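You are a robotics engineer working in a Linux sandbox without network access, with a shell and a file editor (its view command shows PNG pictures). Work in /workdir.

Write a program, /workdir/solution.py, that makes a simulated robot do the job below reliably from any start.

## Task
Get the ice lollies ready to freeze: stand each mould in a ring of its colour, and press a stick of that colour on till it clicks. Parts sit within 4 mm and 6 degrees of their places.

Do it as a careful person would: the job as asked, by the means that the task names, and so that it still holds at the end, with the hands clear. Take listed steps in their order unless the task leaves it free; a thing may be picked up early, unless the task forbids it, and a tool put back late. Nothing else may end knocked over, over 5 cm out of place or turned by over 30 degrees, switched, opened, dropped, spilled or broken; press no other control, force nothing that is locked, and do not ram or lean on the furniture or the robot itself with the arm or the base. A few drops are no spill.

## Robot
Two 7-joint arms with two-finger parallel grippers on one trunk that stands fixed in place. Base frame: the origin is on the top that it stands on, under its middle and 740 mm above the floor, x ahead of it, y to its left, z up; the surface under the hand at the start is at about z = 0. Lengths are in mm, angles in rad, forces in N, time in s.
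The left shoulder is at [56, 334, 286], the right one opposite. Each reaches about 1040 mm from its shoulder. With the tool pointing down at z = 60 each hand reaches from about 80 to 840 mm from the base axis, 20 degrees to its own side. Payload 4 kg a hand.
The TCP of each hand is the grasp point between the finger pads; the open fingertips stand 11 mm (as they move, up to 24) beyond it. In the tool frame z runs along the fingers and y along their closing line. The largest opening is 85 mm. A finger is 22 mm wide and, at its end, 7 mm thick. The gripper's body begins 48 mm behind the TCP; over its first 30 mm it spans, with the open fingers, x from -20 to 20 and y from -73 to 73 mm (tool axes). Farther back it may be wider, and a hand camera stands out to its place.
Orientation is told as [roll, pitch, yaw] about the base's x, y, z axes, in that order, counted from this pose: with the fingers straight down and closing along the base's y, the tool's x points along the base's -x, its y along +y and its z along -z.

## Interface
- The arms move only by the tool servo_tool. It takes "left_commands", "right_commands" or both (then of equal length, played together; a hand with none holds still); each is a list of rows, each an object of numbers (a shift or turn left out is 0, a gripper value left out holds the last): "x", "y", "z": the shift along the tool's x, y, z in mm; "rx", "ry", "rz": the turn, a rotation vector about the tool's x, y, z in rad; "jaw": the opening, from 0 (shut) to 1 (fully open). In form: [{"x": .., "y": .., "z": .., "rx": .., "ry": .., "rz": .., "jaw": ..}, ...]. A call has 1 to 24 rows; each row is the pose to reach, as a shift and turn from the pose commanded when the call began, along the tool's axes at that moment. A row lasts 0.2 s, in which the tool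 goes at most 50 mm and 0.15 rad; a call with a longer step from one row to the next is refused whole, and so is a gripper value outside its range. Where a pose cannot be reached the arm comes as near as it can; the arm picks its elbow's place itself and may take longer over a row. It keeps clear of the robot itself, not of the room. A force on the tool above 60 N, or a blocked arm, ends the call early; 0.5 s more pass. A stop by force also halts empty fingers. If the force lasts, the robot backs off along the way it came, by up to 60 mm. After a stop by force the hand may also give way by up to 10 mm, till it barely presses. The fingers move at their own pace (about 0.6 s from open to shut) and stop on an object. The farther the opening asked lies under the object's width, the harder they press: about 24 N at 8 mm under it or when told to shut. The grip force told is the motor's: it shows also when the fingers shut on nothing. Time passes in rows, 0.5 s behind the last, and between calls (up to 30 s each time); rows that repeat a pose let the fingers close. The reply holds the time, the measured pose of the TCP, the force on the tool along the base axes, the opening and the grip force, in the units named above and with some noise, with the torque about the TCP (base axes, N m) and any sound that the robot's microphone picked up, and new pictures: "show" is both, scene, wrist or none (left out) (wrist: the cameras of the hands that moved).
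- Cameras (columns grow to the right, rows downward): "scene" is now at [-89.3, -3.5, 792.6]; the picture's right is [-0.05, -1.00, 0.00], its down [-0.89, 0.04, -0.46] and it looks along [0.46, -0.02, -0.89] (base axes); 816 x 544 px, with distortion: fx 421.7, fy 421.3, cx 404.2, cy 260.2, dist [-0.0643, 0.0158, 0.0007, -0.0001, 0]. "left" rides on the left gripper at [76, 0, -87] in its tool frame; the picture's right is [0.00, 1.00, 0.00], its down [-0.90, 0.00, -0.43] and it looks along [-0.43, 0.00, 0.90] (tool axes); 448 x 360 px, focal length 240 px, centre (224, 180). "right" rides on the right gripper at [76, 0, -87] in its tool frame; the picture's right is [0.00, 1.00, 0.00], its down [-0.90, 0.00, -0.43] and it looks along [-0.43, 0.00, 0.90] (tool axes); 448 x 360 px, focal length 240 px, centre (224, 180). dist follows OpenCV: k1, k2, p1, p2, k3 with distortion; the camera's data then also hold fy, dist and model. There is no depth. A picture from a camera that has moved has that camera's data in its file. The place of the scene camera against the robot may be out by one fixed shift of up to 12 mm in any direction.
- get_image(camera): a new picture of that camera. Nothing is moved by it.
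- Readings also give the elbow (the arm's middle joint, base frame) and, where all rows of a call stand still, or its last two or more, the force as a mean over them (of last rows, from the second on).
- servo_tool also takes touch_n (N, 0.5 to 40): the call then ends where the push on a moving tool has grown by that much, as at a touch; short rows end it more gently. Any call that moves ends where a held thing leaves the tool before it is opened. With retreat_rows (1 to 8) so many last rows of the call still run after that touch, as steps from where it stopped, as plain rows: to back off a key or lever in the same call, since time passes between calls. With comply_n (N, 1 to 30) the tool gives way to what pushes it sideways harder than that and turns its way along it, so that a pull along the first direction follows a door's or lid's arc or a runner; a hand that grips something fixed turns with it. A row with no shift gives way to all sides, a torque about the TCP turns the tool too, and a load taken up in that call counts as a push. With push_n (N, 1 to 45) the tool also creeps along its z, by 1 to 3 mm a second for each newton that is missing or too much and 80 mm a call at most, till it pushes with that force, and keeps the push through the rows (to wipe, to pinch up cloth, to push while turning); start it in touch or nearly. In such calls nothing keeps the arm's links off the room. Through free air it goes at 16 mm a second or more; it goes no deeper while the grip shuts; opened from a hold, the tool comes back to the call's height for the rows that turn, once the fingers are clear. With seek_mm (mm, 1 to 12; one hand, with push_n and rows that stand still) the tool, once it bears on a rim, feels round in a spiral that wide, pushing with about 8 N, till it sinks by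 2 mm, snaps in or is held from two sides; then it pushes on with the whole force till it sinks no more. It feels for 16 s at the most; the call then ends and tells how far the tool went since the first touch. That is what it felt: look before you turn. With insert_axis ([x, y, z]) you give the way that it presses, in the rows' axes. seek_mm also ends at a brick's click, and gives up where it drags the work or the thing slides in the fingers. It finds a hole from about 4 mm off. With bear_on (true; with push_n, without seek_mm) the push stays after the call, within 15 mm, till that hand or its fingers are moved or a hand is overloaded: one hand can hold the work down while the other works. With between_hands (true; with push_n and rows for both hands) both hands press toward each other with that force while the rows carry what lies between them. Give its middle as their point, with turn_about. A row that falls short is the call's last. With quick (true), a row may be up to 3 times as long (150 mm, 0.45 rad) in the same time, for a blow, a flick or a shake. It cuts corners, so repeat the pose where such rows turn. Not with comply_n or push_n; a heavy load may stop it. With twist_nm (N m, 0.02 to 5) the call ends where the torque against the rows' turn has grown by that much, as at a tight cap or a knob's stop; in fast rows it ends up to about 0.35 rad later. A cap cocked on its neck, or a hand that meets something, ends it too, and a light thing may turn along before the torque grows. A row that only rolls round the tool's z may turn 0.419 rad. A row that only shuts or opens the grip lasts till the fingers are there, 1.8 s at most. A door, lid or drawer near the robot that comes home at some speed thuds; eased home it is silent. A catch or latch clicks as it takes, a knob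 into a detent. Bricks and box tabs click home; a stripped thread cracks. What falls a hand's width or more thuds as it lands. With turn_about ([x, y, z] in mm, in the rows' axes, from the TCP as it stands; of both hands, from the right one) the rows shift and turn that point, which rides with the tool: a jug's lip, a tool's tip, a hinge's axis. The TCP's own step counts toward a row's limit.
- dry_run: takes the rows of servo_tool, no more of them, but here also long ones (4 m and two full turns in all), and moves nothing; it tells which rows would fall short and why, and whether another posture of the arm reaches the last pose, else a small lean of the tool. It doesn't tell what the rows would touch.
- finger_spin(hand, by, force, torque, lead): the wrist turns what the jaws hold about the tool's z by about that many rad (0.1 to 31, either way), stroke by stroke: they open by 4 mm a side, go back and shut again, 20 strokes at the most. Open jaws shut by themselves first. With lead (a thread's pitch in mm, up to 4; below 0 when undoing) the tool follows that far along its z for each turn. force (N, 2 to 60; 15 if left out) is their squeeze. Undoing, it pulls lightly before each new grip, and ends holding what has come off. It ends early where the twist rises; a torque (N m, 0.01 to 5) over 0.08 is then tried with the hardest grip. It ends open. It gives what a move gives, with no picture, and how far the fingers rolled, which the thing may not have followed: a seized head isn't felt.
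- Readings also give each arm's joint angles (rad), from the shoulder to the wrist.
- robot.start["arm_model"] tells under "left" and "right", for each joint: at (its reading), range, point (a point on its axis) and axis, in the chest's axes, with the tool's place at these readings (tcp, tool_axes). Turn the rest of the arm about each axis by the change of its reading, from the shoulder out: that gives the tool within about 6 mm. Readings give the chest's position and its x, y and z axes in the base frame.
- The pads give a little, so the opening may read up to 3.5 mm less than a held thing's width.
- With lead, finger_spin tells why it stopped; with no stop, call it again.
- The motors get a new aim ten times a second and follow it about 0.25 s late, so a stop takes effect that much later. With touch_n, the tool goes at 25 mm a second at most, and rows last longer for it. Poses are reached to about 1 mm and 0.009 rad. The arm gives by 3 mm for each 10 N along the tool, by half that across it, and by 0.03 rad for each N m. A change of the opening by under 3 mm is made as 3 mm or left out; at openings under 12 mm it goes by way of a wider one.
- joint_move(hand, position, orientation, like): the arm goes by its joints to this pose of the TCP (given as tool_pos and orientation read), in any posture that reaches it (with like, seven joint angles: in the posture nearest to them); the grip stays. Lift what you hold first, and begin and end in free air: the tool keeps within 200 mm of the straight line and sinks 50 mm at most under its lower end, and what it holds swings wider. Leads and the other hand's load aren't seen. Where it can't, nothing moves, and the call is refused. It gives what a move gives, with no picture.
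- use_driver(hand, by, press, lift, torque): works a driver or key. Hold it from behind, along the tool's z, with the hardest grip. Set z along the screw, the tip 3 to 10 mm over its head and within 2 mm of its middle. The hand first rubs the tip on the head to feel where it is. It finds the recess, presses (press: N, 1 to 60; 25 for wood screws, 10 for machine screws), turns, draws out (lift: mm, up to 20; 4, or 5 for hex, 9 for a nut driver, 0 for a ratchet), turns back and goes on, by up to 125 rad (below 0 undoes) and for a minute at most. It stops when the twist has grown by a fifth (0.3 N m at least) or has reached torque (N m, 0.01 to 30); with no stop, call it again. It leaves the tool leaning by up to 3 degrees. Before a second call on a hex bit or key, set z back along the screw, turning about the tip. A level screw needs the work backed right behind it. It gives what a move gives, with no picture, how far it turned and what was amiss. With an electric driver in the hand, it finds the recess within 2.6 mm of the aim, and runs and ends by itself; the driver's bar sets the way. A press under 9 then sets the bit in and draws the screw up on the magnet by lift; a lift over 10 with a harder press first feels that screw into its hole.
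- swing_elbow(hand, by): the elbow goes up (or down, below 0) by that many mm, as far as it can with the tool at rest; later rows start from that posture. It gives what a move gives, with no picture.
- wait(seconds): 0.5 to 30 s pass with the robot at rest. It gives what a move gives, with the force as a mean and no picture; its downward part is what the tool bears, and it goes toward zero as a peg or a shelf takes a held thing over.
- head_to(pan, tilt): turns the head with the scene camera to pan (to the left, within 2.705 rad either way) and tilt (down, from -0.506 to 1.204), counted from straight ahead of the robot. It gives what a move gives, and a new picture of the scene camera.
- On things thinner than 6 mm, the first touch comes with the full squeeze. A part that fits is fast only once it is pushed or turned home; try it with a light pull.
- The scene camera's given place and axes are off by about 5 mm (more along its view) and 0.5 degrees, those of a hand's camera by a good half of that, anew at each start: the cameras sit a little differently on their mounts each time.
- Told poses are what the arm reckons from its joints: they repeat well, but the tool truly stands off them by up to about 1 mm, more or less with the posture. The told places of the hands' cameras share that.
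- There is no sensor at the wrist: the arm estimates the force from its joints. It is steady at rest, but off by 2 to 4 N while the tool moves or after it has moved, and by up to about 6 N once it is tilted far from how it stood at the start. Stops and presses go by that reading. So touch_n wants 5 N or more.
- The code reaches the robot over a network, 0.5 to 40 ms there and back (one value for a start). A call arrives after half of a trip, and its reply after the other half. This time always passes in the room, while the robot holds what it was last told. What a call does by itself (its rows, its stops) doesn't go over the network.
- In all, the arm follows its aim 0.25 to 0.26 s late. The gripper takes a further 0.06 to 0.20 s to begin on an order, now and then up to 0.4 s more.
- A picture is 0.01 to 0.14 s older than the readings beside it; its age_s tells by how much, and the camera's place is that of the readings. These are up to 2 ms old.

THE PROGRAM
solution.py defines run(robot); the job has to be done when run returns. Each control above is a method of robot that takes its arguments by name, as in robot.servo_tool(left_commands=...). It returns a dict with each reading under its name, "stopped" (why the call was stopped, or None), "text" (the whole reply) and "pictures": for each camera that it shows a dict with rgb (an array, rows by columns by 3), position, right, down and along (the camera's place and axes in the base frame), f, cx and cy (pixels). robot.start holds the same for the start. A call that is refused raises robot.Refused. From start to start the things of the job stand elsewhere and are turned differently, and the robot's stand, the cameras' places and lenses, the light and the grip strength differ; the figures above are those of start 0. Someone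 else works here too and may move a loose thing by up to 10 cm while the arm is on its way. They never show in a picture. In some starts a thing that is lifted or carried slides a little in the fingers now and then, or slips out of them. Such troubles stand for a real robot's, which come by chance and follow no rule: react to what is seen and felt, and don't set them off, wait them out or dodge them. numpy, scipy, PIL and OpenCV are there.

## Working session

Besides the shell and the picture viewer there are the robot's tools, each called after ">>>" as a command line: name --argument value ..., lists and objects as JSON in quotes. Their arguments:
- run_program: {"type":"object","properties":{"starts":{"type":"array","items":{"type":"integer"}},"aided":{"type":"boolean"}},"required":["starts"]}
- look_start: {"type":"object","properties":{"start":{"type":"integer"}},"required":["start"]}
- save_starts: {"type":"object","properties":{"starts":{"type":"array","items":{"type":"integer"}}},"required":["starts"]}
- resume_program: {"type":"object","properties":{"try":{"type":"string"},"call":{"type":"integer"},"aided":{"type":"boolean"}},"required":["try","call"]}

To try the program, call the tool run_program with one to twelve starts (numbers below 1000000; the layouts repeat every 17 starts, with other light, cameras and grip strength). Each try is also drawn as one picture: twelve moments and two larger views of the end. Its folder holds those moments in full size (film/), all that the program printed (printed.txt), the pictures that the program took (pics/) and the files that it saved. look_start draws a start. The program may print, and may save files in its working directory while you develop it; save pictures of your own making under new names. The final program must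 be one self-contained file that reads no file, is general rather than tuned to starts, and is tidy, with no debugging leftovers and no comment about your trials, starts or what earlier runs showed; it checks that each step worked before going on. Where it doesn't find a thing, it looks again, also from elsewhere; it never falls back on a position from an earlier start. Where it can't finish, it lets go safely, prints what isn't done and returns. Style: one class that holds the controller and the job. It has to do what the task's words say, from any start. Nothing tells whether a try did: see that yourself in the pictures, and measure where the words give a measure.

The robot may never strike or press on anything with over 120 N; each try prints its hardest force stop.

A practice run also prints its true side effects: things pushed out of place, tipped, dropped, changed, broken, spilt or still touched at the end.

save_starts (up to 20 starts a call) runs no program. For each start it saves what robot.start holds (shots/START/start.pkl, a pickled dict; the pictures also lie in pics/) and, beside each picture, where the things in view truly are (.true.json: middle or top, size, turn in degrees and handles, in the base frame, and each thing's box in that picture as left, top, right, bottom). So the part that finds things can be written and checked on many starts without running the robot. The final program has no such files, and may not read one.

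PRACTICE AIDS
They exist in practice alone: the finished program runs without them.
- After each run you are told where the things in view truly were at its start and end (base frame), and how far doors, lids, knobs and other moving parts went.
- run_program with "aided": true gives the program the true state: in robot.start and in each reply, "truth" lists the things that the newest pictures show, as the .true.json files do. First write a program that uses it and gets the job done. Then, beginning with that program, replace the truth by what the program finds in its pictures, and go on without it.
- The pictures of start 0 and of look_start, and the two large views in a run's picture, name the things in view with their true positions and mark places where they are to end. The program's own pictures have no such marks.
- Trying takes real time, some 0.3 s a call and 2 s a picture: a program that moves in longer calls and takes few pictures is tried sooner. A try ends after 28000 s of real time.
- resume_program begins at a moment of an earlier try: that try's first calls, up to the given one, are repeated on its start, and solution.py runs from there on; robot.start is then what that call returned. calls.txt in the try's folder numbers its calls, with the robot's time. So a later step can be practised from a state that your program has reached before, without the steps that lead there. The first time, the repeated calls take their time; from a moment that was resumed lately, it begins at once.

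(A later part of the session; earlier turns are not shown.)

>>> run_program --starts '[1,2,3,4]' --aided true

```text
start 1: the program ran to its end; ended at 636 s after 423 calls; force stops 0; side effects: none; picture: runs/009_start1/film.png
truly, at the start (base frame, mm): lolly stand middle [300.0, -50.0, 25.0], turned -90.0 degrees; green lolly mould middle [472.0, 309.0, 40.0], turned 136.0 degrees; purple lolly mould middle [350.0, 305.0, 40.0], turned 32.0 degrees; orange lolly mould middle [141.0, 30.0, 40.0], turned 4.0 degrees; orange lolly mould middle [284.0, 165.0, 40.0], turned 123.0 degrees; green lolly mould middle [177.0, 313.0, 40.0], turned -134.0 degrees; purple lolly mould middle [159.0, 239.0, 40.0], turned 159.0 degrees; green lolly stick middle [255.0, -384.0, 56.0], turned -90.0 degrees; purple lolly stick middle [151.0, -190.0, 23.0], turned -134.0 degrees; orange lolly stick middle [31.0, -156.0, 23.0], turned -144.0 degrees; orange lolly stick middle [466.0, -333.0, 23.0], turned 52.0 degrees; green lolly stick middle [270.0, -475.0, 18.0], turned -93.0 degrees; purple lolly stick middle [414.0, -217.0, 23.0], turned 126.0 degrees; stick holder middle [290.0, -320.0, 30.0], turned -90.0 degrees; leaflet middle [614.0, -10.0, 133.0], turned -82.0 degrees
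truly, at the end (base frame, mm): lolly stand middle [300.0, -50.0, 25.0], turned -90.0 degrees; green lolly mould middle [334.0, -51.0, 45.0], turned 90.0 degrees; purple lolly mould middle [264.0, -50.0, 45.0], turned 62.0 degrees; orange lolly mould middle [265.0, -121.0, 45.0], turned 47.0 degrees; orange lolly mould middle [334.0, 21.0, 45.0], turned 94.0 degrees; green lolly mould middle [266.0, 19.0, 45.0], turned -105.0 degrees; purple lolly mould middle [335.0, -119.0, 45.0], turned 143.0 degrees; green lolly stick middle [334.0, -51.0, 74.0], turned 30.0 degrees; purple lolly stick middle [264.0, -50.0, 74.0], turned 0.0 degrees; orange lolly stick middle [265.0, -121.0, 74.0], turned 16.0 degrees; orange lolly stick middle [334.0, 21.0, 74.0], turned -45.0 degrees; green lolly stick middle [266.0, 19.0, 74.0], turned 108.0 degrees; purple lolly stick middle [335.0, -119.0, 74.0], turned 144.0 degrees; stick holder middle [290.0, -320.0, 30.0], turned -90.0 degrees
e stick p[445 -329 23] u[0.00 1.00 -0.03] q0.73 g0.7 f3 ERR [-12.6 9.9 0.1] 89.7deg
    #383 t569 servo_tool l {'touch_n': 6.0} p[444.7 -296.0 30.4] F[0.5 -0.9 -0.4] gap 36.5/0  
    #384 t570 servo_tool l {} p[444.6 -296.0 30.4] F[0.2 -1.2 -1.2] gap 13.5/31  
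== #385 t572 place 
  #386 inhand true-est dp[7.5 -12.7 7.0] du[39.5 -57.3 39.3]
  #388 inhand true-est dp[-7.7 -0.5 -8.2] du[-2.2 -0.7 2.0]
  #388 aim ring 3 goal[263.8 -120.3 85.0] seat[-2.3 -0.3 0.0] ERR [0.3 -0.8 0.0] 1.0deg standERR [0.9 0.0] 0.2
  #391 inhand true-est dp[0.2 -0.1 0.7] du[0.1 -0.0 -0.1]
  #391 aim ring 3 goal[263.1 -120.6 85.0] seat[-3.1 -0.5 0.0] ERR [-0.5 -1.1 0.0] 1.0deg standERR [0.9 0.0] 0.2
    #393 t591 servo_tool l {'touch_n': 7.0} p[269.9 -117.2 117.9] F[1.2 3.2 -1.4] gap 13.5/30 stopped in row 18 (left hand): the force on the tool changed by as much as was asked; the commanded pose now l ['heard: snap']
    #394 t593 servo_tool l {} p[269.0 -118.2 118.5] F[0.5 1.7 -1.2] gap 36.5/0  
== #396 t594 take 
  pick left handle b15 gap 36 roll 0.00 cl 1.8 cost 40.5 green stick p[256 -384 68] u[0.00 0.00 1.00] q0.58 g1.0 f3 ERR [0.5 -0.0 0.5] 0.0deg
    #397 t596 servo_tool l {} p[269.5 -117.9 156.7] F[0.3 0.3 -0.7] gap 36.5/0  
  #401 aim green stick p[255 -384 68] u[0.00 0.00 1.00] q0.88 g1.2 f4 ERR [-0.4 0.1 0.5] 0.0deg
  #404 aim green stick p[254 -385 68] u[0.00 0.00 1.00] q0.81 g0.8 f4 ERR [-0.8 -0.6 0.5] 0.0deg
    #406 t608 servo_tool l {'touch_n': 6.0} p[252.6 -381.9 101.9] F[0.9 -2.3 0.9] gap 36.5/0  
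    #407 t610 servo_tool l {} p[253.4 -381.9 102.1] F[0.5 -2.1 0.4] gap 14.0/31  
== #408 t612 place 
  #409 inhand true-est dp[0.2 0.3 0.6] du[0.2 -0.1 0.0]
  #411 left stand moved [-1.81 -0.04 -0.00] standERR [-0.9 0.0] -0.0
  #411 inhand true-est dp[-0.4 -0.4 0.5] du[0.0 -0.1 0.0]
  #411 aim ring 1 goal[334.1 -50.0 85.0] seat[0.0 0.0 0.0] ERR [0.1 1.0 0.0] 0.0deg standERR [-0.9 0.0] -0.0
  #414 inhand true-est dp[0.2 -0.2 0.1] du[0.0 0.2 0.0]
  #414 aim ring 1 goal[333.3 -52.0 85.0] seat[-0.7 -1.7 0.0] ERR [-0.7 -1.0 0.0] 0.0deg standERR [-1.0 -0.2] -0.1
    #416 t625 servo_tool l {'touch_n': 7.0} p[332.3 -54.3 120.6] F[0.9 1.1 0.9] gap 14.0/31 stopped in row 17 (left hand): the force on the tool changed by as much as was asked; the commanded pose now l ['heard: snap']
    #417 t627 servo_tool l {} p[332.3 -54.3 120.6] F[-0.2 0.4 1.4] gap 36.5/0  
== #419 t628 inspect 
== #421 t630 park ['left']
== #422 t634 park ['right']
END t 636 calls 423 pics 119 real 561 cpu 68

start 2: the program ran to its end; ended at 909 s after 604 calls; force stops 0; side effects: none; picture: runs/009_start2/film.png
truly, at the start (base frame, mm): lolly stand middle [406.0, 72.0, 25.0], turned 2.0 degrees; green lolly mould middle [169.0, 64.0, 40.0], turned -140.0 degrees; purple lolly mould middle [230.0, 187.0, 40.0], turned 0.0 degrees; orange lolly mould middle [401.0, 243.0, 40.0], turned 63.0 degrees; orange lolly mould middle [513.0, 223.0, 40.0], turned -44.0 degrees; green lolly mould middle [484.0, -74.0, 40.0], turned -64.0 degrees; purple lolly mould middle [421.0, 391.0, 40.0], turned -67.0 degrees; green lolly stick middle [178.0, -342.0, 23.0], turned -60.0 degrees; purple lolly stick middle [207.0, -14.0, 23.0], turned 180.0 degrees; orange lolly stick middle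 [217.0, -93.0, 23.0], turned 18.0 degrees; orange lolly stick middle [361.0, -460.0, 23.0], turned -3.0 degrees; green lolly stick middle [473.0, -226.0, 23.0], turned 41.0 degrees; purple lolly stick middle [144.0, -181.0, 23.0], turned -164.0 degrees; leaflet middle [661.0, -72.0, 133.0], turned -92.0 degrees; stick holder middle [340.0, -270.0, 30.0], turned -90.0 degrees
truly, at the end (base frame, mm): lolly stand middle [406.0, 72.0, 25.0], turned 2.0 degrees; green lolly mould middle [404.0, 108.0, 45.0], turned 175.0 degrees; purple lolly mould middle [408.0, 38.0, 45.0], turned 1.0 degrees; orange lolly mould middle [336.0, 104.0, 45.0], turned 33.0 degrees; orange lolly mould middle [476.0, 40.0, 45.0], turned -72.0 degrees; green lolly mould middle [337.0, 34.0, 45.0], turned -34.0 degrees; purple lolly mould middle [475.0, 110.0, 45.0], turned -98.0 degrees; green lolly stick middle [243.0, -401.0, 27.0], turned -155.0 degrees; purple lolly stick middle [475.0, 110.0, 74.0], turned -135.0 degrees; orange lolly stick middle [476.0, 40.0, 74.0], turned 113.0 degrees; orange lolly stick middle [336.0, 104.0, 74.0], turned 167.0 degrees; green lolly stick middle [404.0, 108.0, 74.0], turned 58.0 degrees; purple lolly stick middle [408.0, 38.0, 74.0], turned 152.0 degrees; stick holder middle [340.0, -266.0, 30.0], turned -91.0 degrees
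ow 9 (left hand): the force on the tool changed by as much as was asked; the commanded pose now li ['heard: snap']
    #483 t759 servo_tool l {} p[472.9 106.0 121.1] F[1.1 -1.3 0.3] gap 36.4/0  
== #485 t760 take 
  pick left handle b45 gap 24 roll 0.24 cl 2.5 cost 68.4 orange stick p[448 346 22] u[0.16 -0.95 0.27] q0.86 g1.6 f5 ERR [4.2 -3.2 0.4] 39.8deg
    #486 t763 servo_tool l {} p[472.4 106.4 158.1] F[0.7 0.7 0.4] gap 24.5/0  
  #488 aim orange stick p[449 347 22] u[-0.03 -0.96 0.27] q0.64 g1.0 f6 ERR [4.8 -2.2 0.4] 29.1deg
  #491 aim orange stick p[450 345 22] u[-0.14 -0.96 0.23] q0.69 g0.7 f6 ERR [5.3 -3.4 0.6] 23.6deg
    #493 t772 servo_tool l {'touch_n': 6.0} p[447.6 316.4 41.2] F[0.4 -1.4 3.1] gap 24.5/0  
    #494 t773 servo_tool l {} p[447.5 316.3 41.2] F[1.5 -0.6 0.4] gap 14.0/33  
== #495 t775 place 
  #496 inhand true-est dp[-1.3 1.0 1.1] du[-3.6 8.5 -2.4]
  #499 inhand true-est dp[0.6 0.3 0.0] du[0.9 -0.3 0.8]
  #499 aim ring 2 goal[477.0 40.6 85.0] seat[0.0 0.0 0.0] ERR [1.4 -0.7 0.0] 2.0deg standERR [-0.5 0.3] 0.7
  #502 inhand true-est dp[0.3 -0.0 0.3] du[0.7 -0.3 0.6]
  #502 aim ring 2 goal[477.0 40.6 85.0] seat[0.0 0.0 0.0] ERR [1.4 -0.7 0.0] 2.0deg standERR [-0.5 0.3] 0.7
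    #504 t788 servo_tool l {'touch_n': 7.0} p[475.3 49.2 121.8] F[-0.7 0.2 3.9] gap 14.0/32 stopped in row 17 (left hand): the force on the tool changed by as much as was asked; the commanded pose now l 
    #505 t790 servo_tool l {'touch_n': 15.0} p[475.4 48.8 120.6] F[-1.2 -2.0 0.0] gap 14.0/33 stopped in row 8 (left hand): the force on the tool changed by as much as was asked; the commanded pose now li ['heard: snap']
    #506 t792 servo_tool l {} p[474.5 48.8 120.5] F[-0.4 -1.2 0.7] gap 24.5/0  
== #508 t793 search 
== #512 t802 search 
== #515 t803 search 
== #518 t804 search 
== #521 t808 search 
== #524 t812 search 
== #527 t815 search 
== #530 t817 search 
== #533 t821 search 
== #536 t824 search 
== #540 t831 search 
== #543 t835 search 
== #546 t842 search 
== #549 t844 search 
== #552 t848 search 
== #556 t852 search 
== #559 t855 search 
== #562 t859 search 
== #565 t862 search 
== #568 t865 search 
== #571 t868 search 
== #574 t872 search 
== #577 t875 search 
== #580 t878 search 
== #584 t884 search 
== #587 t886 search 
== #590 t892 search 
== #593 t894 search 
== #596 t897 search 
== #599 t899 search 
== #602 t902 park ['left']
== #603 t905 park ['right']
Not done: one green mould has no stick clicked on
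END t 909 calls 604 pics 192 real 785 cpu 96

start 3: the program ran to its end; ended at 986 s after 686 calls; force stops 0; side effects: none; picture: runs/009_start3/film.png
truly, at the start (base frame, mm): lolly stand middle [300.0, 50.0, 25.0], turned -90.0 degrees; green lolly mould middle [417.0, 151.0, 40.0], turned 91.0 degrees; purple lolly mould middle [154.0, 334.0, 40.0], turned -30.0 degrees; orange lolly mould middle [238.0, 357.0, 40.0], turned -178.0 degrees; orange lolly mould middle [154.0, 137.0, 40.0], turned -119.0 degrees; green lolly mould middle [424.0, 229.0, 40.0], turned -44.0 degrees; purple lolly mould middle [353.0, 288.0, 40.0], turned 25.0 degrees; green lolly stick middle [433.0, -81.0, 23.0], turned -112.0 degrees; purple lolly stick middle [531.0, -152.0, 23.0], turned -143.0 degrees; orange lolly stick middle [253.0, -151.0, 56.0], turned -88.0 degrees; orange lolly stick middle [101.0, -157.0, 23.0], turned -142.0 degrees; green lolly stick middle [473.0, -346.0, 23.0], turned -149.0 degrees; purple lolly stick middle [256.0, -215.0, 56.0], turned -88.0 degrees; leaflet middle [607.0, 134.0, 133.0], turned -84.0 degrees; stick holder middle [291.0, -214.0, 30.0], turned -88.0 degrees
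truly, at the end (base frame, mm): lolly stand middle [300.0, 50.0, 25.0], turned -90.0 degrees; green lolly mould middle [265.0, 120.0, 45.0], turned 76.0 degrees; purple lolly mould middle [266.0, 50.0, 45.0], turned -135.0 degrees; orange lolly mould middle [266.0, -20.0, 45.0], turned -179.0 degrees; orange lolly mould middle [336.0, 119.0, 45.0], turned -154.0 degrees; green lolly mould middle [335.0, 48.0, 46.0], turned -71.0 degrees; purple lolly mould middle [336.0, -20.0, 45.0], turned -19.0 degrees; green lolly stick middle [437.0, -82.0, 23.0], turned -22.0 degrees; purple lolly stick middle [501.0, -206.0, 49.0], turned -148.0 degrees; orange lolly stick middle [266.0, -20.0, 74.0], turned -134.0 degrees; orange lolly stick middle [336.0, 119.0, 74.0], turned -148.0 degrees; green lolly stick middle [335.0, 51.0, 74.0], turned 55.0 degrees; purple lolly stick middle [336.0, -20.0, 74.0], turned -72.0 degrees
] q0.84 g1.1 f0 ERR [165.0 -173.7 -5.0] 0.0deg
  #656 right GONE purple mould p[468 -193 80] u[0.00 0.00 1.00] q0.80 g2.6 f1 ERR [132.2 -172.7 -5.0] 0.0deg
== #657 t961 search 
  #659 right NEW purple mould p[501 -194 80] u[0.00 0.00 1.00] q0.85 g1.1 f0 ERR [165.0 -173.7 -5.0] 0.0deg
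  #659 right GONE purple mould p[468 -193 80] u[0.00 0.00 1.00] q0.80 g2.6 f1 ERR [132.1 -172.6 -5.0] 0.0deg
== #660 t963 search 
  #662 right NEW purple mould p[501 -194 80] u[0.00 0.00 1.00] q0.85 g1.1 f0 ERR [165.0 -173.7 -5.0] 0.0deg
  #662 right GONE purple mould p[468 -193 80] u[0.00 0.00 1.00] q0.80 g2.6 f1 ERR [132.2 -172.6 -5.0] 0.0deg
== #663 t965 search 
  #665 right NEW purple mould p[501 -194 80] u[0.00 0.00 1.00] q0.85 g1.1 f0 ERR [165.0 -173.7 -5.0] 0.0deg
  #665 right GONE purple mould p[468 -193 80] u[0.00 0.00 1.00] q0.80 g2.6 f1 ERR [132.2 -172.7 -5.0] 0.0deg
== #666 t967 search 
  #668 right NEW purple mould p[501 -194 80] u[0.00 0.00 1.00] q0.84 g1.1 f0 ERR [165.0 -173.7 -5.0] 0.0deg
  #668 right GONE purple mould p[468 -193 80] u[0.00 0.00 1.00] q0.80 g2.6 f1 ERR [132.2 -172.6 -5.0] 0.0deg
== #669 t969 search 
  #671 right NEW purple mould p[501 -194 80] u[0.00 0.00 1.00] q0.86 g1.1 f0 ERR [165.0 -173.6 -5.0] 0.0deg
  #671 right GONE purple mould p[468 -193 80] u[0.00 0.00 1.00] q0.80 g2.6 f1 ERR [132.2 -172.7 -5.0] 0.0deg
== #672 t971 search 
  #674 right NEW purple mould p[501 -194 80] u[0.00 0.00 1.00] q0.85 g1.1 f0 ERR [165.0 -173.7 -5.0] 0.0deg
  #674 right GONE purple mould p[468 -193 80] u[0.00 0.00 1.00] q0.80 g2.6 f1 ERR [132.2 -172.6 -5.0] 0.0deg
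== #675 t973 search 
  #677 right NEW purple mould p[501 -194 80] u[0.00 0.00 1.00] q0.86 g1.1 f0 ERR [165.0 -173.6 -5.0] 0.0deg
  #677 right GONE purple mould p[468 -193 80] u[0.00 0.00 1.00] q0.80 g2.6 f1 ERR [132.2 -172.7 -5.0] 0.0deg
== #678 t976 search 
  #680 right NEW purple mould p[501 -194 80] u[0.00 0.00 1.00] q0.84 g1.1 f0 ERR [165.0 -173.7 -5.0] 0.0deg
  #680 right GONE purple mould p[468 -193 80] u[0.00 0.00 1.00] q0.80 g2.6 f1 ERR [132.2 -172.6 -5.0] 0.0deg
== #681 t977 search 
  #683 right NEW purple mould p[501 -194 80] u[0.00 0.00 1.00] q0.84 g1.1 f0 ERR [165.0 -173.7 -5.0] 0.0deg
  #683 right GONE purple mould p[468 -193 80] u[0.00 0.00 1.00] q0.80 g2.6 f1 ERR [132.2 -172.8 -5.0] 0.0deg
== #684 t979 park ['left']
== #685 t984 park ['right']
Not done: one purple mould has no stick clicked on
Not done: one green mould has no stick clicked on
END t 986 calls 686 pics 218 real 893 cpu 136

start 4: the program ran to its end; ended at 854 s after 601 calls; force stops 0; side effects: none; picture: runs/009_start4/film.png
truly, at the start (base frame, mm): lolly stand middle [439.0, 132.0, 25.0], turned -175.0 degrees; green lolly mould middle [356.0, 446.0, 40.0], turned -32.0 degrees; purple lolly mould middle [435.0, 276.0, 40.0], turned -43.0 degrees; orange lolly mould middle [192.0, 140.0, 40.0], turned -37.0 degrees; orange lolly mould middle [243.0, 481.0, 40.0], turned -172.0 degrees; green lolly mould middle [335.0, 330.0, 40.0], turned -48.0 degrees; purple lolly mould middle [250.0, 354.0, 40.0], turned -62.0 degrees; green lolly stick middle [386.0, -347.0, 23.0], turned 174.0 degrees; purple lolly stick middle [467.0, -57.0, 23.0], turned -123.0 degrees; orange lolly stick middle [220.0, -104.0, 23.0], turned -37.0 degrees; orange lolly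 stick middle [144.0, 41.0, 23.0], turned 19.0 degrees; green lolly stick middle [124.0, -220.0, 23.0], turned -40.0 degrees; purple lolly stick middle [305.0, -170.0, 56.0], turned -90.0 degrees; stick holder middle [340.0, -170.0, 30.0], turned -90.0 degrees; leaflet middle [681.0, 171.0, 133.0], turned -93.0 degrees
truly, at the end (base frame, mm): lolly stand middle [439.0, 132.0, 25.0], turned -175.0 degrees; green lolly mould middle [507.0, 173.0, 45.0], turned -62.0 degrees; purple lolly mould middle [435.0, 166.0, 45.0], turned -58.0 degrees; orange lolly mould middle [367.0, 160.0, 45.0], turned -52.0 degrees; orange lolly mould middle [513.0, 102.0, 45.0], turned 129.0 degrees; green lolly mould middle [442.0, 98.0, 45.0], turned -78.0 degrees; purple lolly mould middle [373.0, 90.0, 45.0], turned -93.0 degrees; green lolly stick middle [507.0, 173.0, 74.0], turned 161.0 degrees; purple lolly stick middle [495.0, 399.0, 23.0], turned 174.0 degrees; orange lolly stick middle [499.0, -145.0, 27.0], turned -177.0 degrees; orange lolly stick middle [513.0, 102.0, 74.0], turned -115.0 degrees; green lolly stick middle [121.0, -223.0, 23.0], turned -130.0 degrees; purple lolly stick middle [373.0, 90.0, 74.0], turned -60.0 degrees
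2.6deg
    #480 t712 servo_tool r {} p[369.0 -473.0 436.4] F[-0.7 -1.1 0.4] gap 36.0/0  
  #482 aim orange stick p[498 -137 23] u[-0.09 0.89 -0.44] q0.73 g1.0 f2 ERR [-12.0 7.7 1.3] 80.3deg
take: the hand's goal has moved
== #482 t715 take 
  pick left blade b85 gap 24 roll 0.00 cl 4.2 cost 56.9 orange stick p[498 -137 23] u[-0.09 0.89 -0.44] q0.73 g1.0 f2 ERR [-12.0 7.7 1.3] 80.3deg
    #483 t718 servo_tool l {} p[499.9 -140.9 157.4] F[1.9 2.8 0.3] gap 24.1/0  
  #487 aim orange stick p[496 -133 23] u[-0.14 0.90 -0.42] q0.75 g1.4 f3 ERR [-14.3 11.5 1.3] 83.1deg
  #490 aim orange stick p[497 -135 23] u[-0.14 0.88 -0.45] q0.60 g0.6 f3 ERR [-13.4 9.8 1.2] 82.5deg
    #492 t734 servo_tool l {'touch_n': 6.0} p[498.9 -150.7 47.9] F[1.3 0.1 0.7] gap 24.1/0  
    #493 t735 servo_tool l {} p[498.7 -150.9 48.2] F[0.9 -0.1 1.3] gap 6.9/43  
== #494 t737 place 
  #495 inhand true-est dp[-8.4 10.9 6.7] du[-46.1 50.5 29.7]
place: the orange stick cannot be brought to a ring
== #496 t737 place 
  #497 inhand true-est dp[-0.5 10.9 -0.8] du[-12.3 50.5 -27.6]
place: the orange stick cannot be brought to a ring
== #498 t737 place 
  #499 inhand true-est dp[0.5 10.9 0.8] du[-12.3 50.5 -27.6]
place: the orange stick cannot be brought to a ring
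== #500 t737 place 
  #501 inhand true-est dp[0.0 10.9 0.0] du[-12.3 50.5 -27.6]
place: the orange stick cannot be brought to a ring
== #502 t737 set_down 
    #505 t746 servo_tool l {'touch_n': 6.0} p[499.1 -150.9 47.9] F[0.9 0.3 0.8] gap 6.9/43  
    #506 t748 servo_tool l {} p[499.0 -150.9 47.0] F[1.3 0.0 0.8] gap 24.1/0  
== #507 t750 search 
== #510 t752 search 
  #515 right stand moved [1.19 1.62 0.01] standERR [-0.1 -0.3] 0.6
== #516 t766 search 
== #520 t772 search 
== #523 t775 search 
== #526 t777 search 
== #529 t781 search 
== #532 t783 search 
== #535 t785 search 
== #538 t787 search 
== #541 t790 search 
== #544 t793 search 
== #547 t796 search 
== #550 t800 search 
== #553 t803 search 
== #556 t806 search 
== #559 t809 search 
== #562 t811 search 
== #565 t814 search 
== #568 t817 search 
== #571 t820 search 
== #574 t823 search 
== #577 t826 search 
== #580 t830 search 
== #583 t833 search 
== #586 t835 search 
== #589 t839 search 
== #592 t843 search 
== #595 t844 search 
== #598 t846 park ['left']
== #600 t852 park ['right']
Not done: one green mould has no stick clicked on
Not done: one orange mould has no stick clicked on
Not done: one purple mould has no stick clicked on
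END t 854 calls 601 pics 195 real 750 cpu 82
```

```bash
cd /workdir; grep -v "^    #.*servo_tool . {} " runs/009_start1/printed.txt | sed 's/stopped in row \([0-9]*\) (.* hand): the force on the tool changed by as much as was asked.*now l[a-z]* /STOP\1 /' | cut -c1-200 | head -n 250
```

```text
== #0 t0 get_bearings 
== #0 t0 calibrate ['left']
  mount left True [1.7 -0.4 0.6] [4.7 1.3 1.3] stand [299.15 -50.38 1.57] standERR [-0.8 -0.4] -0.2
== #6 t13 calibrate ['right']
  mount right True [-1.1 -1.2 -1.4] [1.0 -0.4 -0.5] stand [300.64 -49.91 1.57] standERR [0.6 0.1] 0.0
== #13 t29 park ['left']
== #14 t30 park ['right']
  mount scene True [4.9 3.3 -12.0] [0.6 -2.5 3.1] stand [300.64 -49.91 1.57] standERR [0.6 0.1] 0.0
  holder [ 290.   -305.      1.56] leaflet [ 5.20e+02 -2.00e+01  1.35e-01] wall [ 7.8e+02 -2.5e+01  5.0e-03] ['purple' 'green' 'orange' 'orange' 'purple' 'green']
   green mould p[472 308 80] u[0.00 0.00 1.00] q0.81 g2.3 f0 ERR [-0.2 -0.7 0.0] 0.0deg
   green stick p[256 -384 68] u[0.00 0.00 1.00] q0.80 g2.1 f0 ERR [0.7 -0.4 0.5] 0.0deg
   green mould p[239 -431 80] u[0.00 0.00 1.00] q0.72 g2.1 f0 ERR [62.2 -744.3 0.0] 0.0deg
   green mould p[178 314 80] u[0.00 0.00 1.00] q0.87 g1.9 f0 ERR [1.1 0.8 0.0] 0.0deg
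   purple stick p[422 -227 23] u[0.57 -0.82 0.02] q0.73 g2.2 f0 ERR [1.0 -1.2 -0.0] 1.8deg
   purple mould p[351 305 80] u[0.00 0.00 1.00] q0.84 g2.1 f0 ERR [1.0 0.3 0.0] 0.0deg
   purple stick p[159 -180 23] u[0.69 0.73 0.02] q0.75 g1.9 f0 ERR [0.4 1.3 -0.0] 1.2deg
   purple mould p[160 240 80] u[0.00 0.00 1.00] q0.89 g1.9 f0 ERR [0.7 0.7 0.0] 0.0deg
   orange stick p[460 -343 23] u[-0.61 -0.79 -0.00] q0.76 g2.4 f0 ERR [0.6 -1.3 0.0] 0.2deg
   orange mould p[285 165 80] u[0.00 0.00 1.00] q0.85 g1.9 f0 ERR [0.5 0.4 0.0] 0.0deg
   orange mould p[142 31 80] u[0.00 0.00 1.00] q0.87 g1.8 f0 ERR [0.8 1.0 0.0] 0.0deg
   orange stick p[41 -148 23] u[0.80 0.60 0.02] q0.74 g1.9 f0 ERR [1.1 0.8 -0.0] 1.4deg
== #17 t34 search 
  #19 right NEW green stick p[265 -465 22] u[-0.47 0.83 0.30] q0.72 g1.3 f0 ERR [-5.2 -1.3 0.2] 31.2deg
  #19 right GONE green mould p[239 -431 80] u[0.00 0.00 1.00] q0.72 g2.1 f1 ERR [62.2 -744.3 0.0] 0.0deg
== #20 t42 take 
  pick left rim b0 gap 58 roll 0.00 cl 6.5 cost 2.1 green mould p[472 308 80] u[0.00 0.00 1.00] q0.80 g2.3 f0 ERR [-0.1 -0.6 0.0] 0.0deg
  #23 left GONE purple mould p[351 305 80] u[0.00 0.00 1.00] q0.83 g2.1 f0 ERR [1.0 0.3 0.0] 0.0deg
  #23 aim green mould p[470 309 80] u[0.00 0.00 1.00] q0.91 g1.0 f1 ERR [-1.7 -0.3 0.0] 0.0deg
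  #26 left NEW purple mould p[348 305 80] u[0.00 0.00 1.00] q0.74 g1.0 f0 ERR [-2.4 0.1 0.0] 0.0deg
  #26 aim green mould p[471 308 80] u[0.00 0.00 1.00] q0.84 g0.6 f1 ERR [-1.4 -0.7 0.0] 0.0deg
    #28 t54 servo_tool l {'touch_n': 6.0} p[470.6 308.0 78.6] F[0.1 -0.9 1.6] gap 58.3/0  
== #30 t57 place 
  #31 inhand true-est dp[1.2 0.1 0.1] du[0.5 0.7 0.0]
  #33 left stand moved [-2.45 -0.57 -0.00] standERR [-1.1 -0.5] -0.2
  #33 inhand true-est dp[0.7 0.1 10.6] du[0.0 0.0 0.0]
  #33 aim ring 1 goal[333.9 -50.6 85.0] seat[0.0 0.0 0.0]  standERR [-1.1 -0.5] -0.2
  #36 inhand true-est dp[0.4 -0.8 -0.4] du[0.0 0.0 0.0]
  #36 aim ring 1 goal[334.0 -50.5 85.0] seat[0.0 0.0 0.0]  standERR [-1.0 -0.4] -0.2
    #38 t67 servo_tool l {'touch_n': 6.0} p[333.5 -50.2 94.4] F[-0.7 0.7 2.1] gap 37.5/26 STOP17 
    #39 t68 servo_tool l {'touch_n': 8.0} p[333.6 -50.2 94.4] F[-0.9 0.5 1.8] gap 37.5/26 STOP3 
== #42 t71 take 
  pick left rim b-15 gap 58 roll 0.00 cl 6.7 cost 3.5 orange mould p[285 165 80] u[0.00 0.00 1.00] q0.85 g1.9 f0 ERR [0.6 0.5 0.0] 0.0deg
  #45 aim orange mould p[283 165 80] u[0.00 0.00 1.00] q0.75 g1.0 f1 ERR [-1.3 -0.2 0.0] 0.0deg
  #48 aim orange mould p[283 165 80] u[0.00 0.00 1.00] q0.77 g0.6 f1 ERR [-1.4 -0.4 0.0] 0.0deg
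    #50 t81 servo_tool l {'touch_n': 6.0} p[283.0 163.7 78.4] F[0.2 0.4 2.1] gap 57.5/0  
== #52 t84 place 
  #53 inhand true-est dp[1.2 -0.6 -0.8] du[0.7 0.3 -0.2]
  #55 inhand true-est dp[1.7 -0.6 -1.2] du[1.0 0.4 -0.2]
  #55 aim ring 2 goal[333.8 19.7 85.0] seat[0.0 0.0 0.0]  standERR [-1.3 -0.3] -0.0
  #58 inhand true-est dp[1.0 -0.4 -1.4] du[1.0 0.4 -0.2]
  #58 aim ring 2 goal[333.8 19.3 85.0] seat[0.0 0.0 0.0]  standERR [-1.3 -0.7] -0.1
    #60 t93 servo_tool l {'touch_n': 6.0} p[334.0 18.4 83.0] F[0.3 0.5 1.6] gap 38.3/30 STOP17 
    #61 t94 servo_tool l {'touch_n': 8.0} p[334.3 18.2 83.0] F[0.0 0.8 1.8] gap 38.3/29 STOP3 
== #64 t97 take 
  pick left rim b-15 gap 58 roll 0.00 cl 2.4 cost 4.3 orange mould p[142 31 80] u[0.00 0.00 1.00] q0.87 g1.8 f0 ERR [0.9 1.1 0.0] 0.0deg
  #67 aim orange mould p[140 30 80] u[0.00 0.00 1.00] q0.77 g1.0 f1 ERR [-1.1 0.0 0.0] 0.0deg
  #70 aim orange mould p[140 30 80] u[0.00 0.00 1.00] q0.82 g0.6 f1 ERR [-1.3 0.2 0.0] 0.0deg
    #72 t108 servo_tool l {'touch_n': 6.0} p[140.4 29.6 78.9] F[-0.9 0.1 2.5] gap 58.3/0  
== #74 t111 place 
  #75 inhand true-est dp[0.2 0.1 0.2] du[0.2 0.2 -0.1]
  #77 inhand true-est dp[-0.4 -0.5 -0.1] du[-0.8 0.5 0.2]
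  #77 aim ring 3 goal[264.0 -120.0 85.0] seat[0.0 0.0 0.0]  standERR [-0.7 -0.2] -0.2
  #80 inhand true-est dp[0.7 -0.1 -0.6] du[0.3 0.1 -0.1]
  #80 aim ring 3 goal[264.0 -120.2 85.0] seat[0.0 0.0 0.0]  standERR [-0.6 -0.4] -0.3
    #82 t121 servo_tool l {'touch_n': 6.0} p[264.5 -120.0 83.7] F[-0.1 1.7 1.5] gap 37.5/26 STOP17 
    #83 t122 servo_tool l {'touch_n': 8.0} p[264.7 -120.2 83.5] F[-0.3 1.2 0.4] gap 37.5/26 STOP3 
== #86 t124 take 
  pick left rim b-15 gap 58 roll 0.00 cl 6.6 cost 5.8 purple mould p[350 306 80] u[0.00 0.00 1.00] q0.89 g1.2 f0 ERR [0.1 1.1 0.0] 0.0deg
  #89 aim purple mould p[349 305 80] u[0.00 0.00 1.00] q0.72 g1.0 f1 ERR [-0.7 -0.0 0.0] 0.0deg
take: the purple mould is not where it was
== #93 t134 take 
  pick right rim b-15 gap 58 roll 0.00 cl 2.5 cost 9.7 purple mould p[157 239 80] u[0.00 0.00 1.00] q0.55 g1.8 f0 ERR [-1.8 0.0 -0.0] 0.0deg
  #97 aim purple mould p[159 239 80] u[0.00 0.00 1.00] q0.88 g1.0 f1 ERR [0.4 0.1 -0.0] 0.0deg
  #100 aim purple mould p[159 240 80] u[0.00 0.00 1.00] q0.85 g0.6 f1 ERR [-0.0 0.7 -0.0] 0.0deg
    #102 t149 servo_tool r {'touch_n': 6.0} p[160.0 238.6 79.6] F[1.1 -1.3 0.1] gap 58.1/0  
== #104 t152 place 
  #105 inhand true-est dp[-0.8 0.1 1.0] du[-0.0 0.0 0.0]
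  #107 inhand true-est dp[0.1 0.7 0.4] du[0.8 -0.2 -0.2]
  #107 aim ring 0 goal[335.7 -120.1 85.0] seat[0.0 0.0 0.0]  standERR [0.8 -0.1] -0.1
  #110 inhand true-est dp[-0.2 -0.2 0.7] du[1.0 -0.4 -0.3]
  #110 aim ring 0 goal[335.6 -119.8 85.0] seat[0.0 0.0 0.0]  standERR [0.4 0.1] 0.1
    #112 t162 servo_tool r {'touch_n': 6.0} p[335.3 -120.1 84.4] F[1.3 0.3 0.3] gap 38.3/28 stopped in row 16 (right hand): the force on the tool changed by as much as was asked; the commanded pose no
    #113 t163 servo_tool r {'touch_n': 8.0} p[335.5 -120.0 84.3] F[1.0 -0.2 0.2] gap 38.3/28 STOP2 
== #116 t166 take 
  pick right rim b-30 gap 58 roll 0.00 cl 2.7 cost 7.9 green mould p[178 315 80] u[0.00 0.00 1.00] q0.57 g1.2 f0 ERR [0.6 2.4 0.0] 0.0deg
  #119 aim green mould p[177 314 80] u[0.00 0.00 1.00] q0.90 g0.9 f1 ERR [0.4 0.7 0.0] 0.0deg
  #122 aim green mould p[177 314 80] u[0.00 0.00 1.00] q0.69 g0.6 f1 ERR [0.2 1.0 0.0] 0.0deg
    #124 t177 servo_tool r {'touch_n': 6.0} p[178.6 313.6 78.5] F[1.9 -0.3 -0.8] gap 58.3/0  
== #126 t181 place 
  #127 inhand true-est dp[0.2 -0.1 -0.4] du[-0.0 -1.1 0.0]
  #129 inhand true-est dp[-0.1 -0.2 -0.4] du[0.1 -0.9 -0.0]
  #129 aim ring 5 goal[265.5 19.7 85.0] seat[0.0 0.0 0.0]  standERR [0.8 -0.1] 0.2
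  #132 inhand true-est dp[0.4 -0.3 -0.7] du[-0.1 -0.2 0.0]
  #132 aim ring 5 goal[265.7 19.7 85.0] seat[0.0 0.0 0.0]  standERR [0.9 -0.3] 0.1
    #134 t191 servo_tool r {'touch_n': 6.0} p[266.5 19.5 83.2] F[0.2 -0.1 0.4] gap 38.3/28 stopped in row 17 (right hand): the force on the tool changed by as much as was asked; the commanded pose now
    #135 t192 servo_tool r {'touch_n': 8.0} p[266.5 19.5 83.1] F[-0.5 -0.6 0.0] gap 38.3/28 STOP3 
== #138 t195 take 
  pick left rim b-15 gap 58 roll 0.00 cl 6.6 cost 14.4 purple mould p[349 305 80] u[0.00 0.00 1.00] q0.72 g1.0 f1 ERR [-0.7 -0.0 0.0] 0.0deg
  #141 aim purple mould p[349 305 80] u[0.00 0.00 1.00] q0.75 g1.0 f2 ERR [-0.6 -0.1 0.0] 0.0deg
  #144 aim purple mould p[349 305 80] u[0.00 0.00 1.00] q0.57 g0.6 f2 ERR [-0.8 -0.4 0.0] 0.0deg
    #146 t205 servo_tool l {'touch_n': 6.0} p[349.6 305.1 78.5] F[-0.1 0.7 0.7] gap 58.9/0  
== #148 t208 place 
  #149 inhand true-est dp[1.0 1.1 -0.9] du[-0.7 0.3 0.2]
  #152 left stand moved [-1.45 -0.41 -0.01] standERR [-0.6 -0.7] -0.2
  #152 inhand true-est dp[0.5 0.4 -0.8] du[-0.9 0.4 0.3]
  #152 aim ring 4 goal[264.4 -50.5 85.0] seat[0.0 0.0 0.0]  standERR [-0.6 -0.7] -0.2
  #155 inhand true-est dp[1.5 1.1 -0.4] du[-0.9 0.3 0.3]
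  #155 aim ring 4 goal[264.3 -50.3 85.0] seat[0.0 0.0 0.0]  standERR [-0.7 -0.4] -0.1
    #157 t224 servo_tool l {'touch_n': 6.0} p[264.3 -49.9 83.3] F[-0.6 -0.4 0.3] gap 37.5/28 STOP17 
    #158 t225 servo_tool l {'touch_n': 8.0} p[264.4 -50.0 83.2] F[-0.9 -0.7 0.2] gap 37.3/27 STOP3 
== #161 t228 take 
  pick right handle b-30 gap 36 roll 0.00 cl 3.0 cost 6.1 green stick p[256 -384 68] u[0.00 0.00 1.00] q0.81 g1.2 f0 ERR [1.0 0.2 0.5] 0.0deg
  #164 right stand moved [1.51 0.01 0.01] standERR [0.8 -0.4] 0.3
  #164 aim green stick p[256 -384 68] u[0.00 0.00 1.00] q0.60 g1.0 f1 ERR [0.7 -0.0 0.5] 0.0deg
take: the green stick is not where it was
== #167 t236 take 
  pick right handle b45 gap 36 roll -0.00 cl 1.8 cost 8.5 purple stick p[422 -227 23] u[0.56 -0.82 0.03] q0.73 g2.2 f0 ERR [1.0 -1.1 -0.0] 2.4deg
  #170 right stand moved [-1.07 1.58 -0.01] standERR [0.1 1.0] 0.2
  #170 aim purple stick p[422 -228 23] u[0.58 -0.81 -0.03] q0.73 g0.9 f1 ERR [1.3 -1.3 0.2] 2.1deg
  #173 right GONE purple stick p[161 -181 23] u[0.73 0.68 0.05] q0.60 g1.8 f0 ERR [1.6 0.5 -0.0] 4.1deg
  #173 aim purple stick p[422 -228 23] u[0.58 -0.81 -0.03] q0.73 g0.9 f1 ERR [1.3 -1.3 0.2] 2.1deg
    #175 t249 servo_tool r {'touch_n': 6.0} p[441.6 -255.2 30.7] F[0.6 0.6 0.2] gap 36.5/0  
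== #177 t252 place 
  #178 inhand true-est dp[-7.6 11.7 8.5] du[-33.9 56.5 33.5]
  #183 inhand true-est dp[6.2 0.7 -6.6] du[0.1 0.1 0.1]
  #183 aim ring 0 goal[335.2 -118.9 85.0] seat[0.0 0.0 0.0] ERR [1.2 0.1 0.0] 0.0deg standERR [0.1 1.0] 0.2
  #186 inhand true-est dp[0.3 0.5 -0.8] du[-0.2 -0.1 -0.2]
  #186 aim ring 0 goal[335.2 -118.9 85.0] seat[0.0 0.0 0.0] ERR [1.2 0.1 0.0] 0.0deg standERR [0.1 1.0] 0.2
    #188 t271 servo_tool r {'touch_n': 7.0} p[328.6 -115.2 120.3] F[0.7 -0.8 -1.8] gap 14.0/31 stopped in row 17 (right hand): the force on the tool changed by as much as was asked; the commanded pose
  #191 scene NEW purple stick p[159 -181 23] u[0.69 0.73 0.02] q0.74 g1.9 f0 ERR [0.4 1.2 -0.0] 1.3deg
== #191 t273 take 
  pick left handle b60 gap 36 roll 0.00 cl 1.6 cost 14.2 orange stick p[41 -149 23] u[0.80 0.60 0.02] q0.75 g1.9 f0 ERR [1.1 0.7 -0.0] 1.2deg
  #196 aim orange stick p[40 -150 23] u[0.81 0.59 -0.03] q0.64 g1.0 f1 ERR [-0.4 -0.9 0.1] 1.8deg
  #199 aim orange stick p[46 -146 23] u[-0.77 -0.44 -0.46] q0.72 g0.7 f1 ERR [5.6 3.7 0.2] 152.0deg
take: the hand's goal has moved
== #200 t292 take 
  pick right handle b60 gap 36 roll 0.00 cl 1.9 cost 14.4 orange stick p[460 -343 23] u[-0.64 -0.77 0.03] q0.75 g1.6 f0 ERR [0.7 -0.8 -0.0] 2.2deg
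  #203 aim orange stick p[460 -343 23] u[-0.62 -0.78 -0.03] q0.80 g1.0 f1 ERR [0.9 -0.8 0.1] 1.7deg
  #206 aim orange stick p[457 -349 23] u[0.40 0.80 -0.45] q0.72 g0.7 f1 ERR [-2.3 -6.5 -0.1] 151.1deg
take: the hand's goal has moved
== #207 t304 take 
  pick right handle b-30 gap 36 roll 0.00 cl 3.0 cost 19.4 green stick p[256 -384 68] u[0.00 0.00 1.00] q0.60 g1.0 f1 ERR [0.7 -0.0 0.5] 0.0deg
  #210 aim green stick p[255 -384 68] u[0.00 0.00 1.00] q0.56 g1.1 f2 ERR [0.1 -0.1 0.5] 0.0deg
take: the green stick is not where it was
== #213 t312 take 
  pick right handle b-30 gap 36 roll 0.00 cl 3.0 cost 25.6 green stick p[255 -384 68] u[0.00 0.00 1.00] q0.56 g1.1 f2 ERR [0.1 -0.1 0.5] 0.0deg
  #216 aim green stick p[255 -385 68] u[0.00 0.00 1.00] q0.59 g1.0 f3 ERR [0.0 -0.8 0.5] 0.0deg
take: the green stick is not where it was
== #219 t321 take 
  pick left blade b85 gap 24 roll 0.00 cl 2.5 cost 30.0 purple stick p[160 -181 23] u[0.69 0.73 -0.00] q0.67 g1.7 f0 ERR [0.9 0.3 0.0] 0.5deg
  #222 aim purple stick p[159 -181 23] u[0.69 0.72 -0.02] q0.67 g1.0 f1 ERR [-0.3 1.0 0.1] 0.9deg
  #225 left NEW purple stick p[140 -115 22] u[0.20 0.95 0.24] q0.68 g0.7 f0 ERR [9.4 8.2 -1.5] 99.0deg
  #225 left GONE purple stick p[159 -181 23] u[0.69 0.72 -0.02] q0.67 g1.0 f1 ERR [27.9 -57.6 -0.7] 133.6deg
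take: the purple stick is not where it was
== #226 t332 take 
  pick left handle b-60 gap 36 roll 0.00 cl 2.3 cost 13.4 purple stick p[140 -115 22] u[0.20 0.95 0.24] q0.68 g0.7 f0 ERR [13.6 -26.8 0.6] 19.0deg
  #230 left NEW purple stick p[120 -91 22] u[-0.60 0.74 0.30] q0.73 g1.2 f0 ERR [-6.8 -2.8 0.2] 30.4deg
  #230 left GONE purple stick p[140 -115 22] u[0.20 0.95 0.24] q0.68 g0.7 f1 ERR [13.6 -26.8 0.6] 19.0deg
  #230 left stand moved [0.43 -2.16 -0.00] standERR [0.5 -1.1] -0.1
take: the purple stick is not where it was
== #230 t341 take 
  pick left handle b-72 gap 36 roll 0.00 cl 1.1 cost 15.9 purple stick p[120 -91 22] u[-0.60 0.74 0.30] q0.73 g1.2 f0 ERR [-6.8 -2.8 0.2] 30.4deg
  #233 aim purple stick p[120 -91 22] u[-0.60 0.74 0.30] q0.72 g1.1 f1 ERR [-7.0 -2.8 0.2] 30.3deg
  #236 aim purple stick p[120 -92 22] u[-0.60 0.75 0.29] q0.72 g0.7 f1 ERR [-7.0 -3.5 0.3] 30.2deg
    #238 t353 servo_tool l {'touch_n': 6.0} p[106.1 -75.2 40.7] F[0.5 -0.3 2.0] gap 36.5/0  
== #240 t356 place 
  #241 inhand true-est dp[2.6 -7.7 0.1] du[13.9 -35.3 -2.0]
  #244 inhand true-est dp[-2.3 -0.5 0.2] du[-2.2 -1.6 5.3]
  #244 aim ring 4 goal[265.0 -51.0 85.0] seat[0.0 0.0 0.0] ERR [-70.0 68.0 0.0] 0.0deg standERR [0.0 -0.9] 0.1
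  #247 inhand true-est dp[0.0 -0.3 -0.1] du[-0.1 0.0 0.2]
  #247 aim ring 4 goal[264.1 -50.3 85.0] seat[-1.0 0.7 0.0] ERR [-0.9 -1.3 0.0] 0.0deg standERR [0.0 -0.9] 0.1
    #249 t368 servo_tool l {'touch_n': 7.0} p[275.0 -47.3 112.6] F[-0.2 1.2 -1.5] gap 13.2/31 STOP18 ['heard: snap']
== #252 t371 take 
  pick right handle b-85 gap 36 roll 0.00 cl 1.5 cost 23.3 green stick p[265 -465 22] u[-0.48 0.82 0.31] q0.61 g0.9 f0 ERR [-5.1 -0.8 0.1] 31.3deg
  #255 aim green stick p[266 -466 22] u[-0.47 0.83 0.31] q0.78 g1.0 f1 ERR [-5.0 -1.9 0.1] 30.8deg
  #258 aim green stick p[265 -464 22] u[-0.47 0.83 0.29] q0.67 g0.7 f1 ERR [-5.9 0.3 0.3] 30.9deg
    #260 t383 servo_tool r {'touch_n': 6.0} p[256.2 -449.6 39.8] F[0.7 -0.7 0.1] gap 36.5/0  
== #262 t386 place 
  #263 inhand true-est dp[2.3 -5.5 -1.0] du[7.5 -27.3 -4.0]
place: the right arm has no free way
== #263 t386 place 
  #264 inhand true-est dp[0.0 -5.5 0.0] du[6.8 -27.3 1.2]
    #270 t398 servo_tool r {'touch_n': 6.0} p[582.8 -366.5 33.2] F[-0.3 0.1 2.7] gap 13.5/30  
== #272 t401 take 
  pick right handle b-60 gap 36 roll 0.00 cl 1.7 cost 27.1 orange stick p[460 -343 23] u[-0.61 -0.79 -0.01] q0.78 g2.4 f1 ERR [0.7 -1.1 0.0] 0.5deg
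  #276 aim orange stick p[460 -343 23] u[-0.62 -0.78 -0.02] q0.79 g1.1 f2 ERR [1.0 -0.6 0.1] 1.0deg
  #279 aim orange stick p[460 -343 23] u[-0.62 -0.78 -0.01] q0.76 g0.7 f2 ERR [1.1 -0.4 0.0] 0.5deg
    #281 t413 servo_tool r {'touch_n': 6.0} p[441.0 -365.6 33.4] F[2.3 -1.6 -1.1] gap 35.9/0  
== #283 t416 place 
  #284 inhand true-est dp[9.2 -11.3 5.6] du[43.9 -56.9 25.6]
  #288 inhand true-est dp[-8.1 0.1 -5.2] du[-1.0 0.2 2.0]
  #288 aim ring 2 goal[334.9 19.2 85.0] seat[0.0 0.0 0.0] ERR [0.9 -0.8 0.0] 0.0deg standERR [0.0 -0.9] 0.1
  #291 inhand true-est dp[-1.4 -0.7 0.6] du[-1.6 -0.1 3.5]
  #291 aim ring 2 goal[334.3 21.3 85.0] seat[-0.6 2.1 0.0] ERR [0.3 1.3 0.0] 0.0deg standERR [0.0 -0.9] 0.1
    #293 t433 servo_tool r {'touch_n': 7.0} p[346.1 10.2 116.9] F[0.9 -1.5 2.7] gap 14.0/31 stopped in row 17 (right hand): the force on the tool changed by as much as was asked; the commanded pose no
    #294 t435 servo_tool r {'touch_n': 15.0} p[345.8 10.0 114.3] F[0.9 -0.8 -0.2] gap 14.0/31 STOP8 ['heard: snap']
== #297 t438 take 
  pick right handle b-45 gap 36 roll 0.00 cl 1.9 cost 33.4 green stick p[602 -348 23] u[-0.70 -0.71 0.05] q0.76 g1.0 f2 ERR [3.8 -12.8 -0.0] 68.4deg
  #301 aim green stick p[602 -348 23] u[-0.71 -0.70 0.05] q0.77 g1.2 f3 ERR [3.2 -12.8 -0.0] 67.6deg
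  #304 aim green stick p[602 -348 23] u[-0.71 -0.70 0.05] q0.72 g0.8 f3 ERR [3.4 -12.6 -0.0] 67.7deg
    #306 t454 servo_tool r {'touch_n': 6.0} p[578.7 -370.7 33.3] F[1.6 0.2 0.2] gap 36.5/0  
== #308 t457 place 
  #309 inhand true-est dp[3.9 -10.7 4.2] du[27.2 -52.5 21.7]
  #312 inhand true-est dp[-4.4 -0.9 -4.5] du[-6.0 -1.6 4.9]
  #312 aim ring 1 goal[334.7 -50.9 85.0] seat[-0.3 -0.1 0.0] ERR [0.7 0.1 0.0] 0.0deg standERR [0.0 -0.9] 0.1
place: the way down is not free
== #312 t464 place 
  #313 inhand true-est dp[-0.8 -0.6 0.6] du[0.0 -1.6 0.0]
  #315 inhand true-est dp[0.0 -0.4 0.3] du[0.0 0.0 -0.0]
  #315 aim ring 5 goal[265.6 19.0 85.0] seat[0.1 -1.2 0.0] ERR [0.6 -0.0 0.0] 0.0deg standERR [0.6 0.3] 0.1
  #318 inhand true-est dp[-0.3 0.4 -0.2] du[0.0 -0.1 -0.0]
  #318 aim ring 5 goal[265.5 18.6 85.0] seat[0.1 -1.3 0.0] ERR [0.5 -0.4 0.0] 0.0deg standERR [0.6 -0.0] 0.1
    #320 t476 servo_tool r {'touch_n': 7.0} p[261.7 26.2 118.4] F[0.6 -2.0 -1.4] gap 13.5/31 stopped in row 18 (right hand): the force on the tool changed by as much as was asked; the commanded pose n
== #323 t478 take 
  pick left handle b-72 gap 36 roll 0.00 cl 1.7 cost 34.9 orange stick p[39 -151 23] u[0.80 0.60 -0.03] q0.71 g0.9 f1 ERR [-0.9 -1.3 0.2] 2.0deg
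  #330 aim orange stick p[40 -150 23] u[0.81 0.59 0.03] q0.75 g1.1 f2 ERR [0.2 -0.6 -0.0] 1.7deg
  #333 aim orange stick p[41 -150 23] u[0.81 0.59 0.04] q0.73 g0.7 f2 ERR [0.2 -0.6 -0.0] 2.3deg
    #335 t501 servo_tool l {'touch_n': 6.0} p[61.0 -134.8 36.2] F[-0.1 -0.1 0.8] gap 35.9/0  
== #337 t504 place 
  #338 inhand true-est dp[21.7 -3.1 6.2] du[107.0 -16.7 33.6]
    #343 t514 servo_tool l {'touch_n': 6.0} p[450.8 -301.7 35.7] F[0.6 1.2 3.0] gap 13.5/31  
== #345 t517 take 
  pick right handle b-30 gap 36 roll 0.00 cl 3.0 cost 38.4 green stick p[255 -385 68] u[0.00 0.00 1.00] q0.59 g1.0 f3 ERR [0.0 -0.8 0.5] 0.0deg
  #348 aim green stick p[256 -385 68] u[0.00 0.00 1.00] q0.57 g1.0 f4 ERR [0.6 -0.5 0.5] 0.0deg
take: the green stick is not where it was
== #351 t525 search 
  #353 right NEW green stick p[256 -384 68] u[0.00 0.00 1.00] q0.80 g1.1 f0 ERR [1.4 -0.3 0.5] 0.0deg
== #354 t528 take 
  pick right handle b-30 gap 36 roll 0.00 cl 3.0 cost 6.1 green stick p[256 -384 68] u[0.00 0.00 1.00] q0.80 g1.1 f0 ERR [1.4 -0.3 0.5] 0.0deg
  #359 aim green stick p[256 -385 68] u[0.00 0.00 1.00] q0.59 g1.1 f1 ERR [0.5 -0.8 0.5] 0.0deg
take: the green stick is not where it was
== #362 t541 take 
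  pick right handle b-30 gap 36 roll 0.00 cl 3.0 cost 20.8 green stick p[256 -385 68] u[0.00 0.00 1.00] q0.59 g1.1 f1 ERR [0.5 -0.8 0.5] 0.0deg
  #365 aim green stick p[255 -385 68] u[0.00 0.00 1.00] q0.62 g1.0 f2 ERR [0.1 -0.7 0.5] 0.0deg
take: the green stick is not where it was
== #368 t547 take 
  pick right handle b-30 gap 36 roll 0.00 cl 3.0 cost 27.9 green stick p[255 -385 68] u[0.00 0.00 1.00] q0.62 g1.0 f2 ERR [0.1 -0.7 0.5] 0.0deg
  #371 aim green stick p[256 -384 68] u[0.00 0.00 1.00] q0.58 g1.0 f3 ERR [0.5 -0.0 0.5] 0.0deg
take: the green stick is not where it was
== #374 t554 take 
  pick left handle b-45 gap 36 roll 0.00 cl 1.5 cost 30.0 orange stick p[447 -328 23] u[0.02 1.00 -0.03] q0.78 g2.3 f2 ERR [-10.6 11.4 0.1] 88.6deg
  #378 aim orange stick p[445 -328 23] u[0.00 1.00 -0.02] q0.77 g1.1 f3 ERR [-12.5 10.8 0.1] 89.9deg
  #381 aim orange stick p[445 -329 23] u[0.00 1.00 -0.03] q0.73 g0.7 f3 ERR [-12.6 9.9 0.1] 89.7deg
    #383 t569 servo_tool l {'touch_n': 6.0} p[444.7 -296.0 30.4] F[0.5 -0.9 -0.4] gap 36.5/0  
== #385 t572 place 
  #386 inhand true-est dp[7.5 -12.7 7.0] du[39.5 -57.3 39.3]
  #388 inhand true-est dp[-7.7 -0.5 -8.2] du[-2.2 -0.7 2.0]
  #388 aim ring 3 goal[263.8 -120.3 85.0] seat[-2.3 -0.3 0.0] ERR [0.3 -0.8 0.0] 1.0deg standERR [0.9 0.0] 0.2
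  #391 inhand true-est dp[0.2 -0.1 0.7] du[0.1 -0.0 -0.1]
  #391 aim ring 3 goal[263.1 -120.6 85.0] seat[-3.1 -0.5 0.0] ERR [-0.5 -1.1 0.0] 1.0deg standERR [0.9 0.0] 0.2
```

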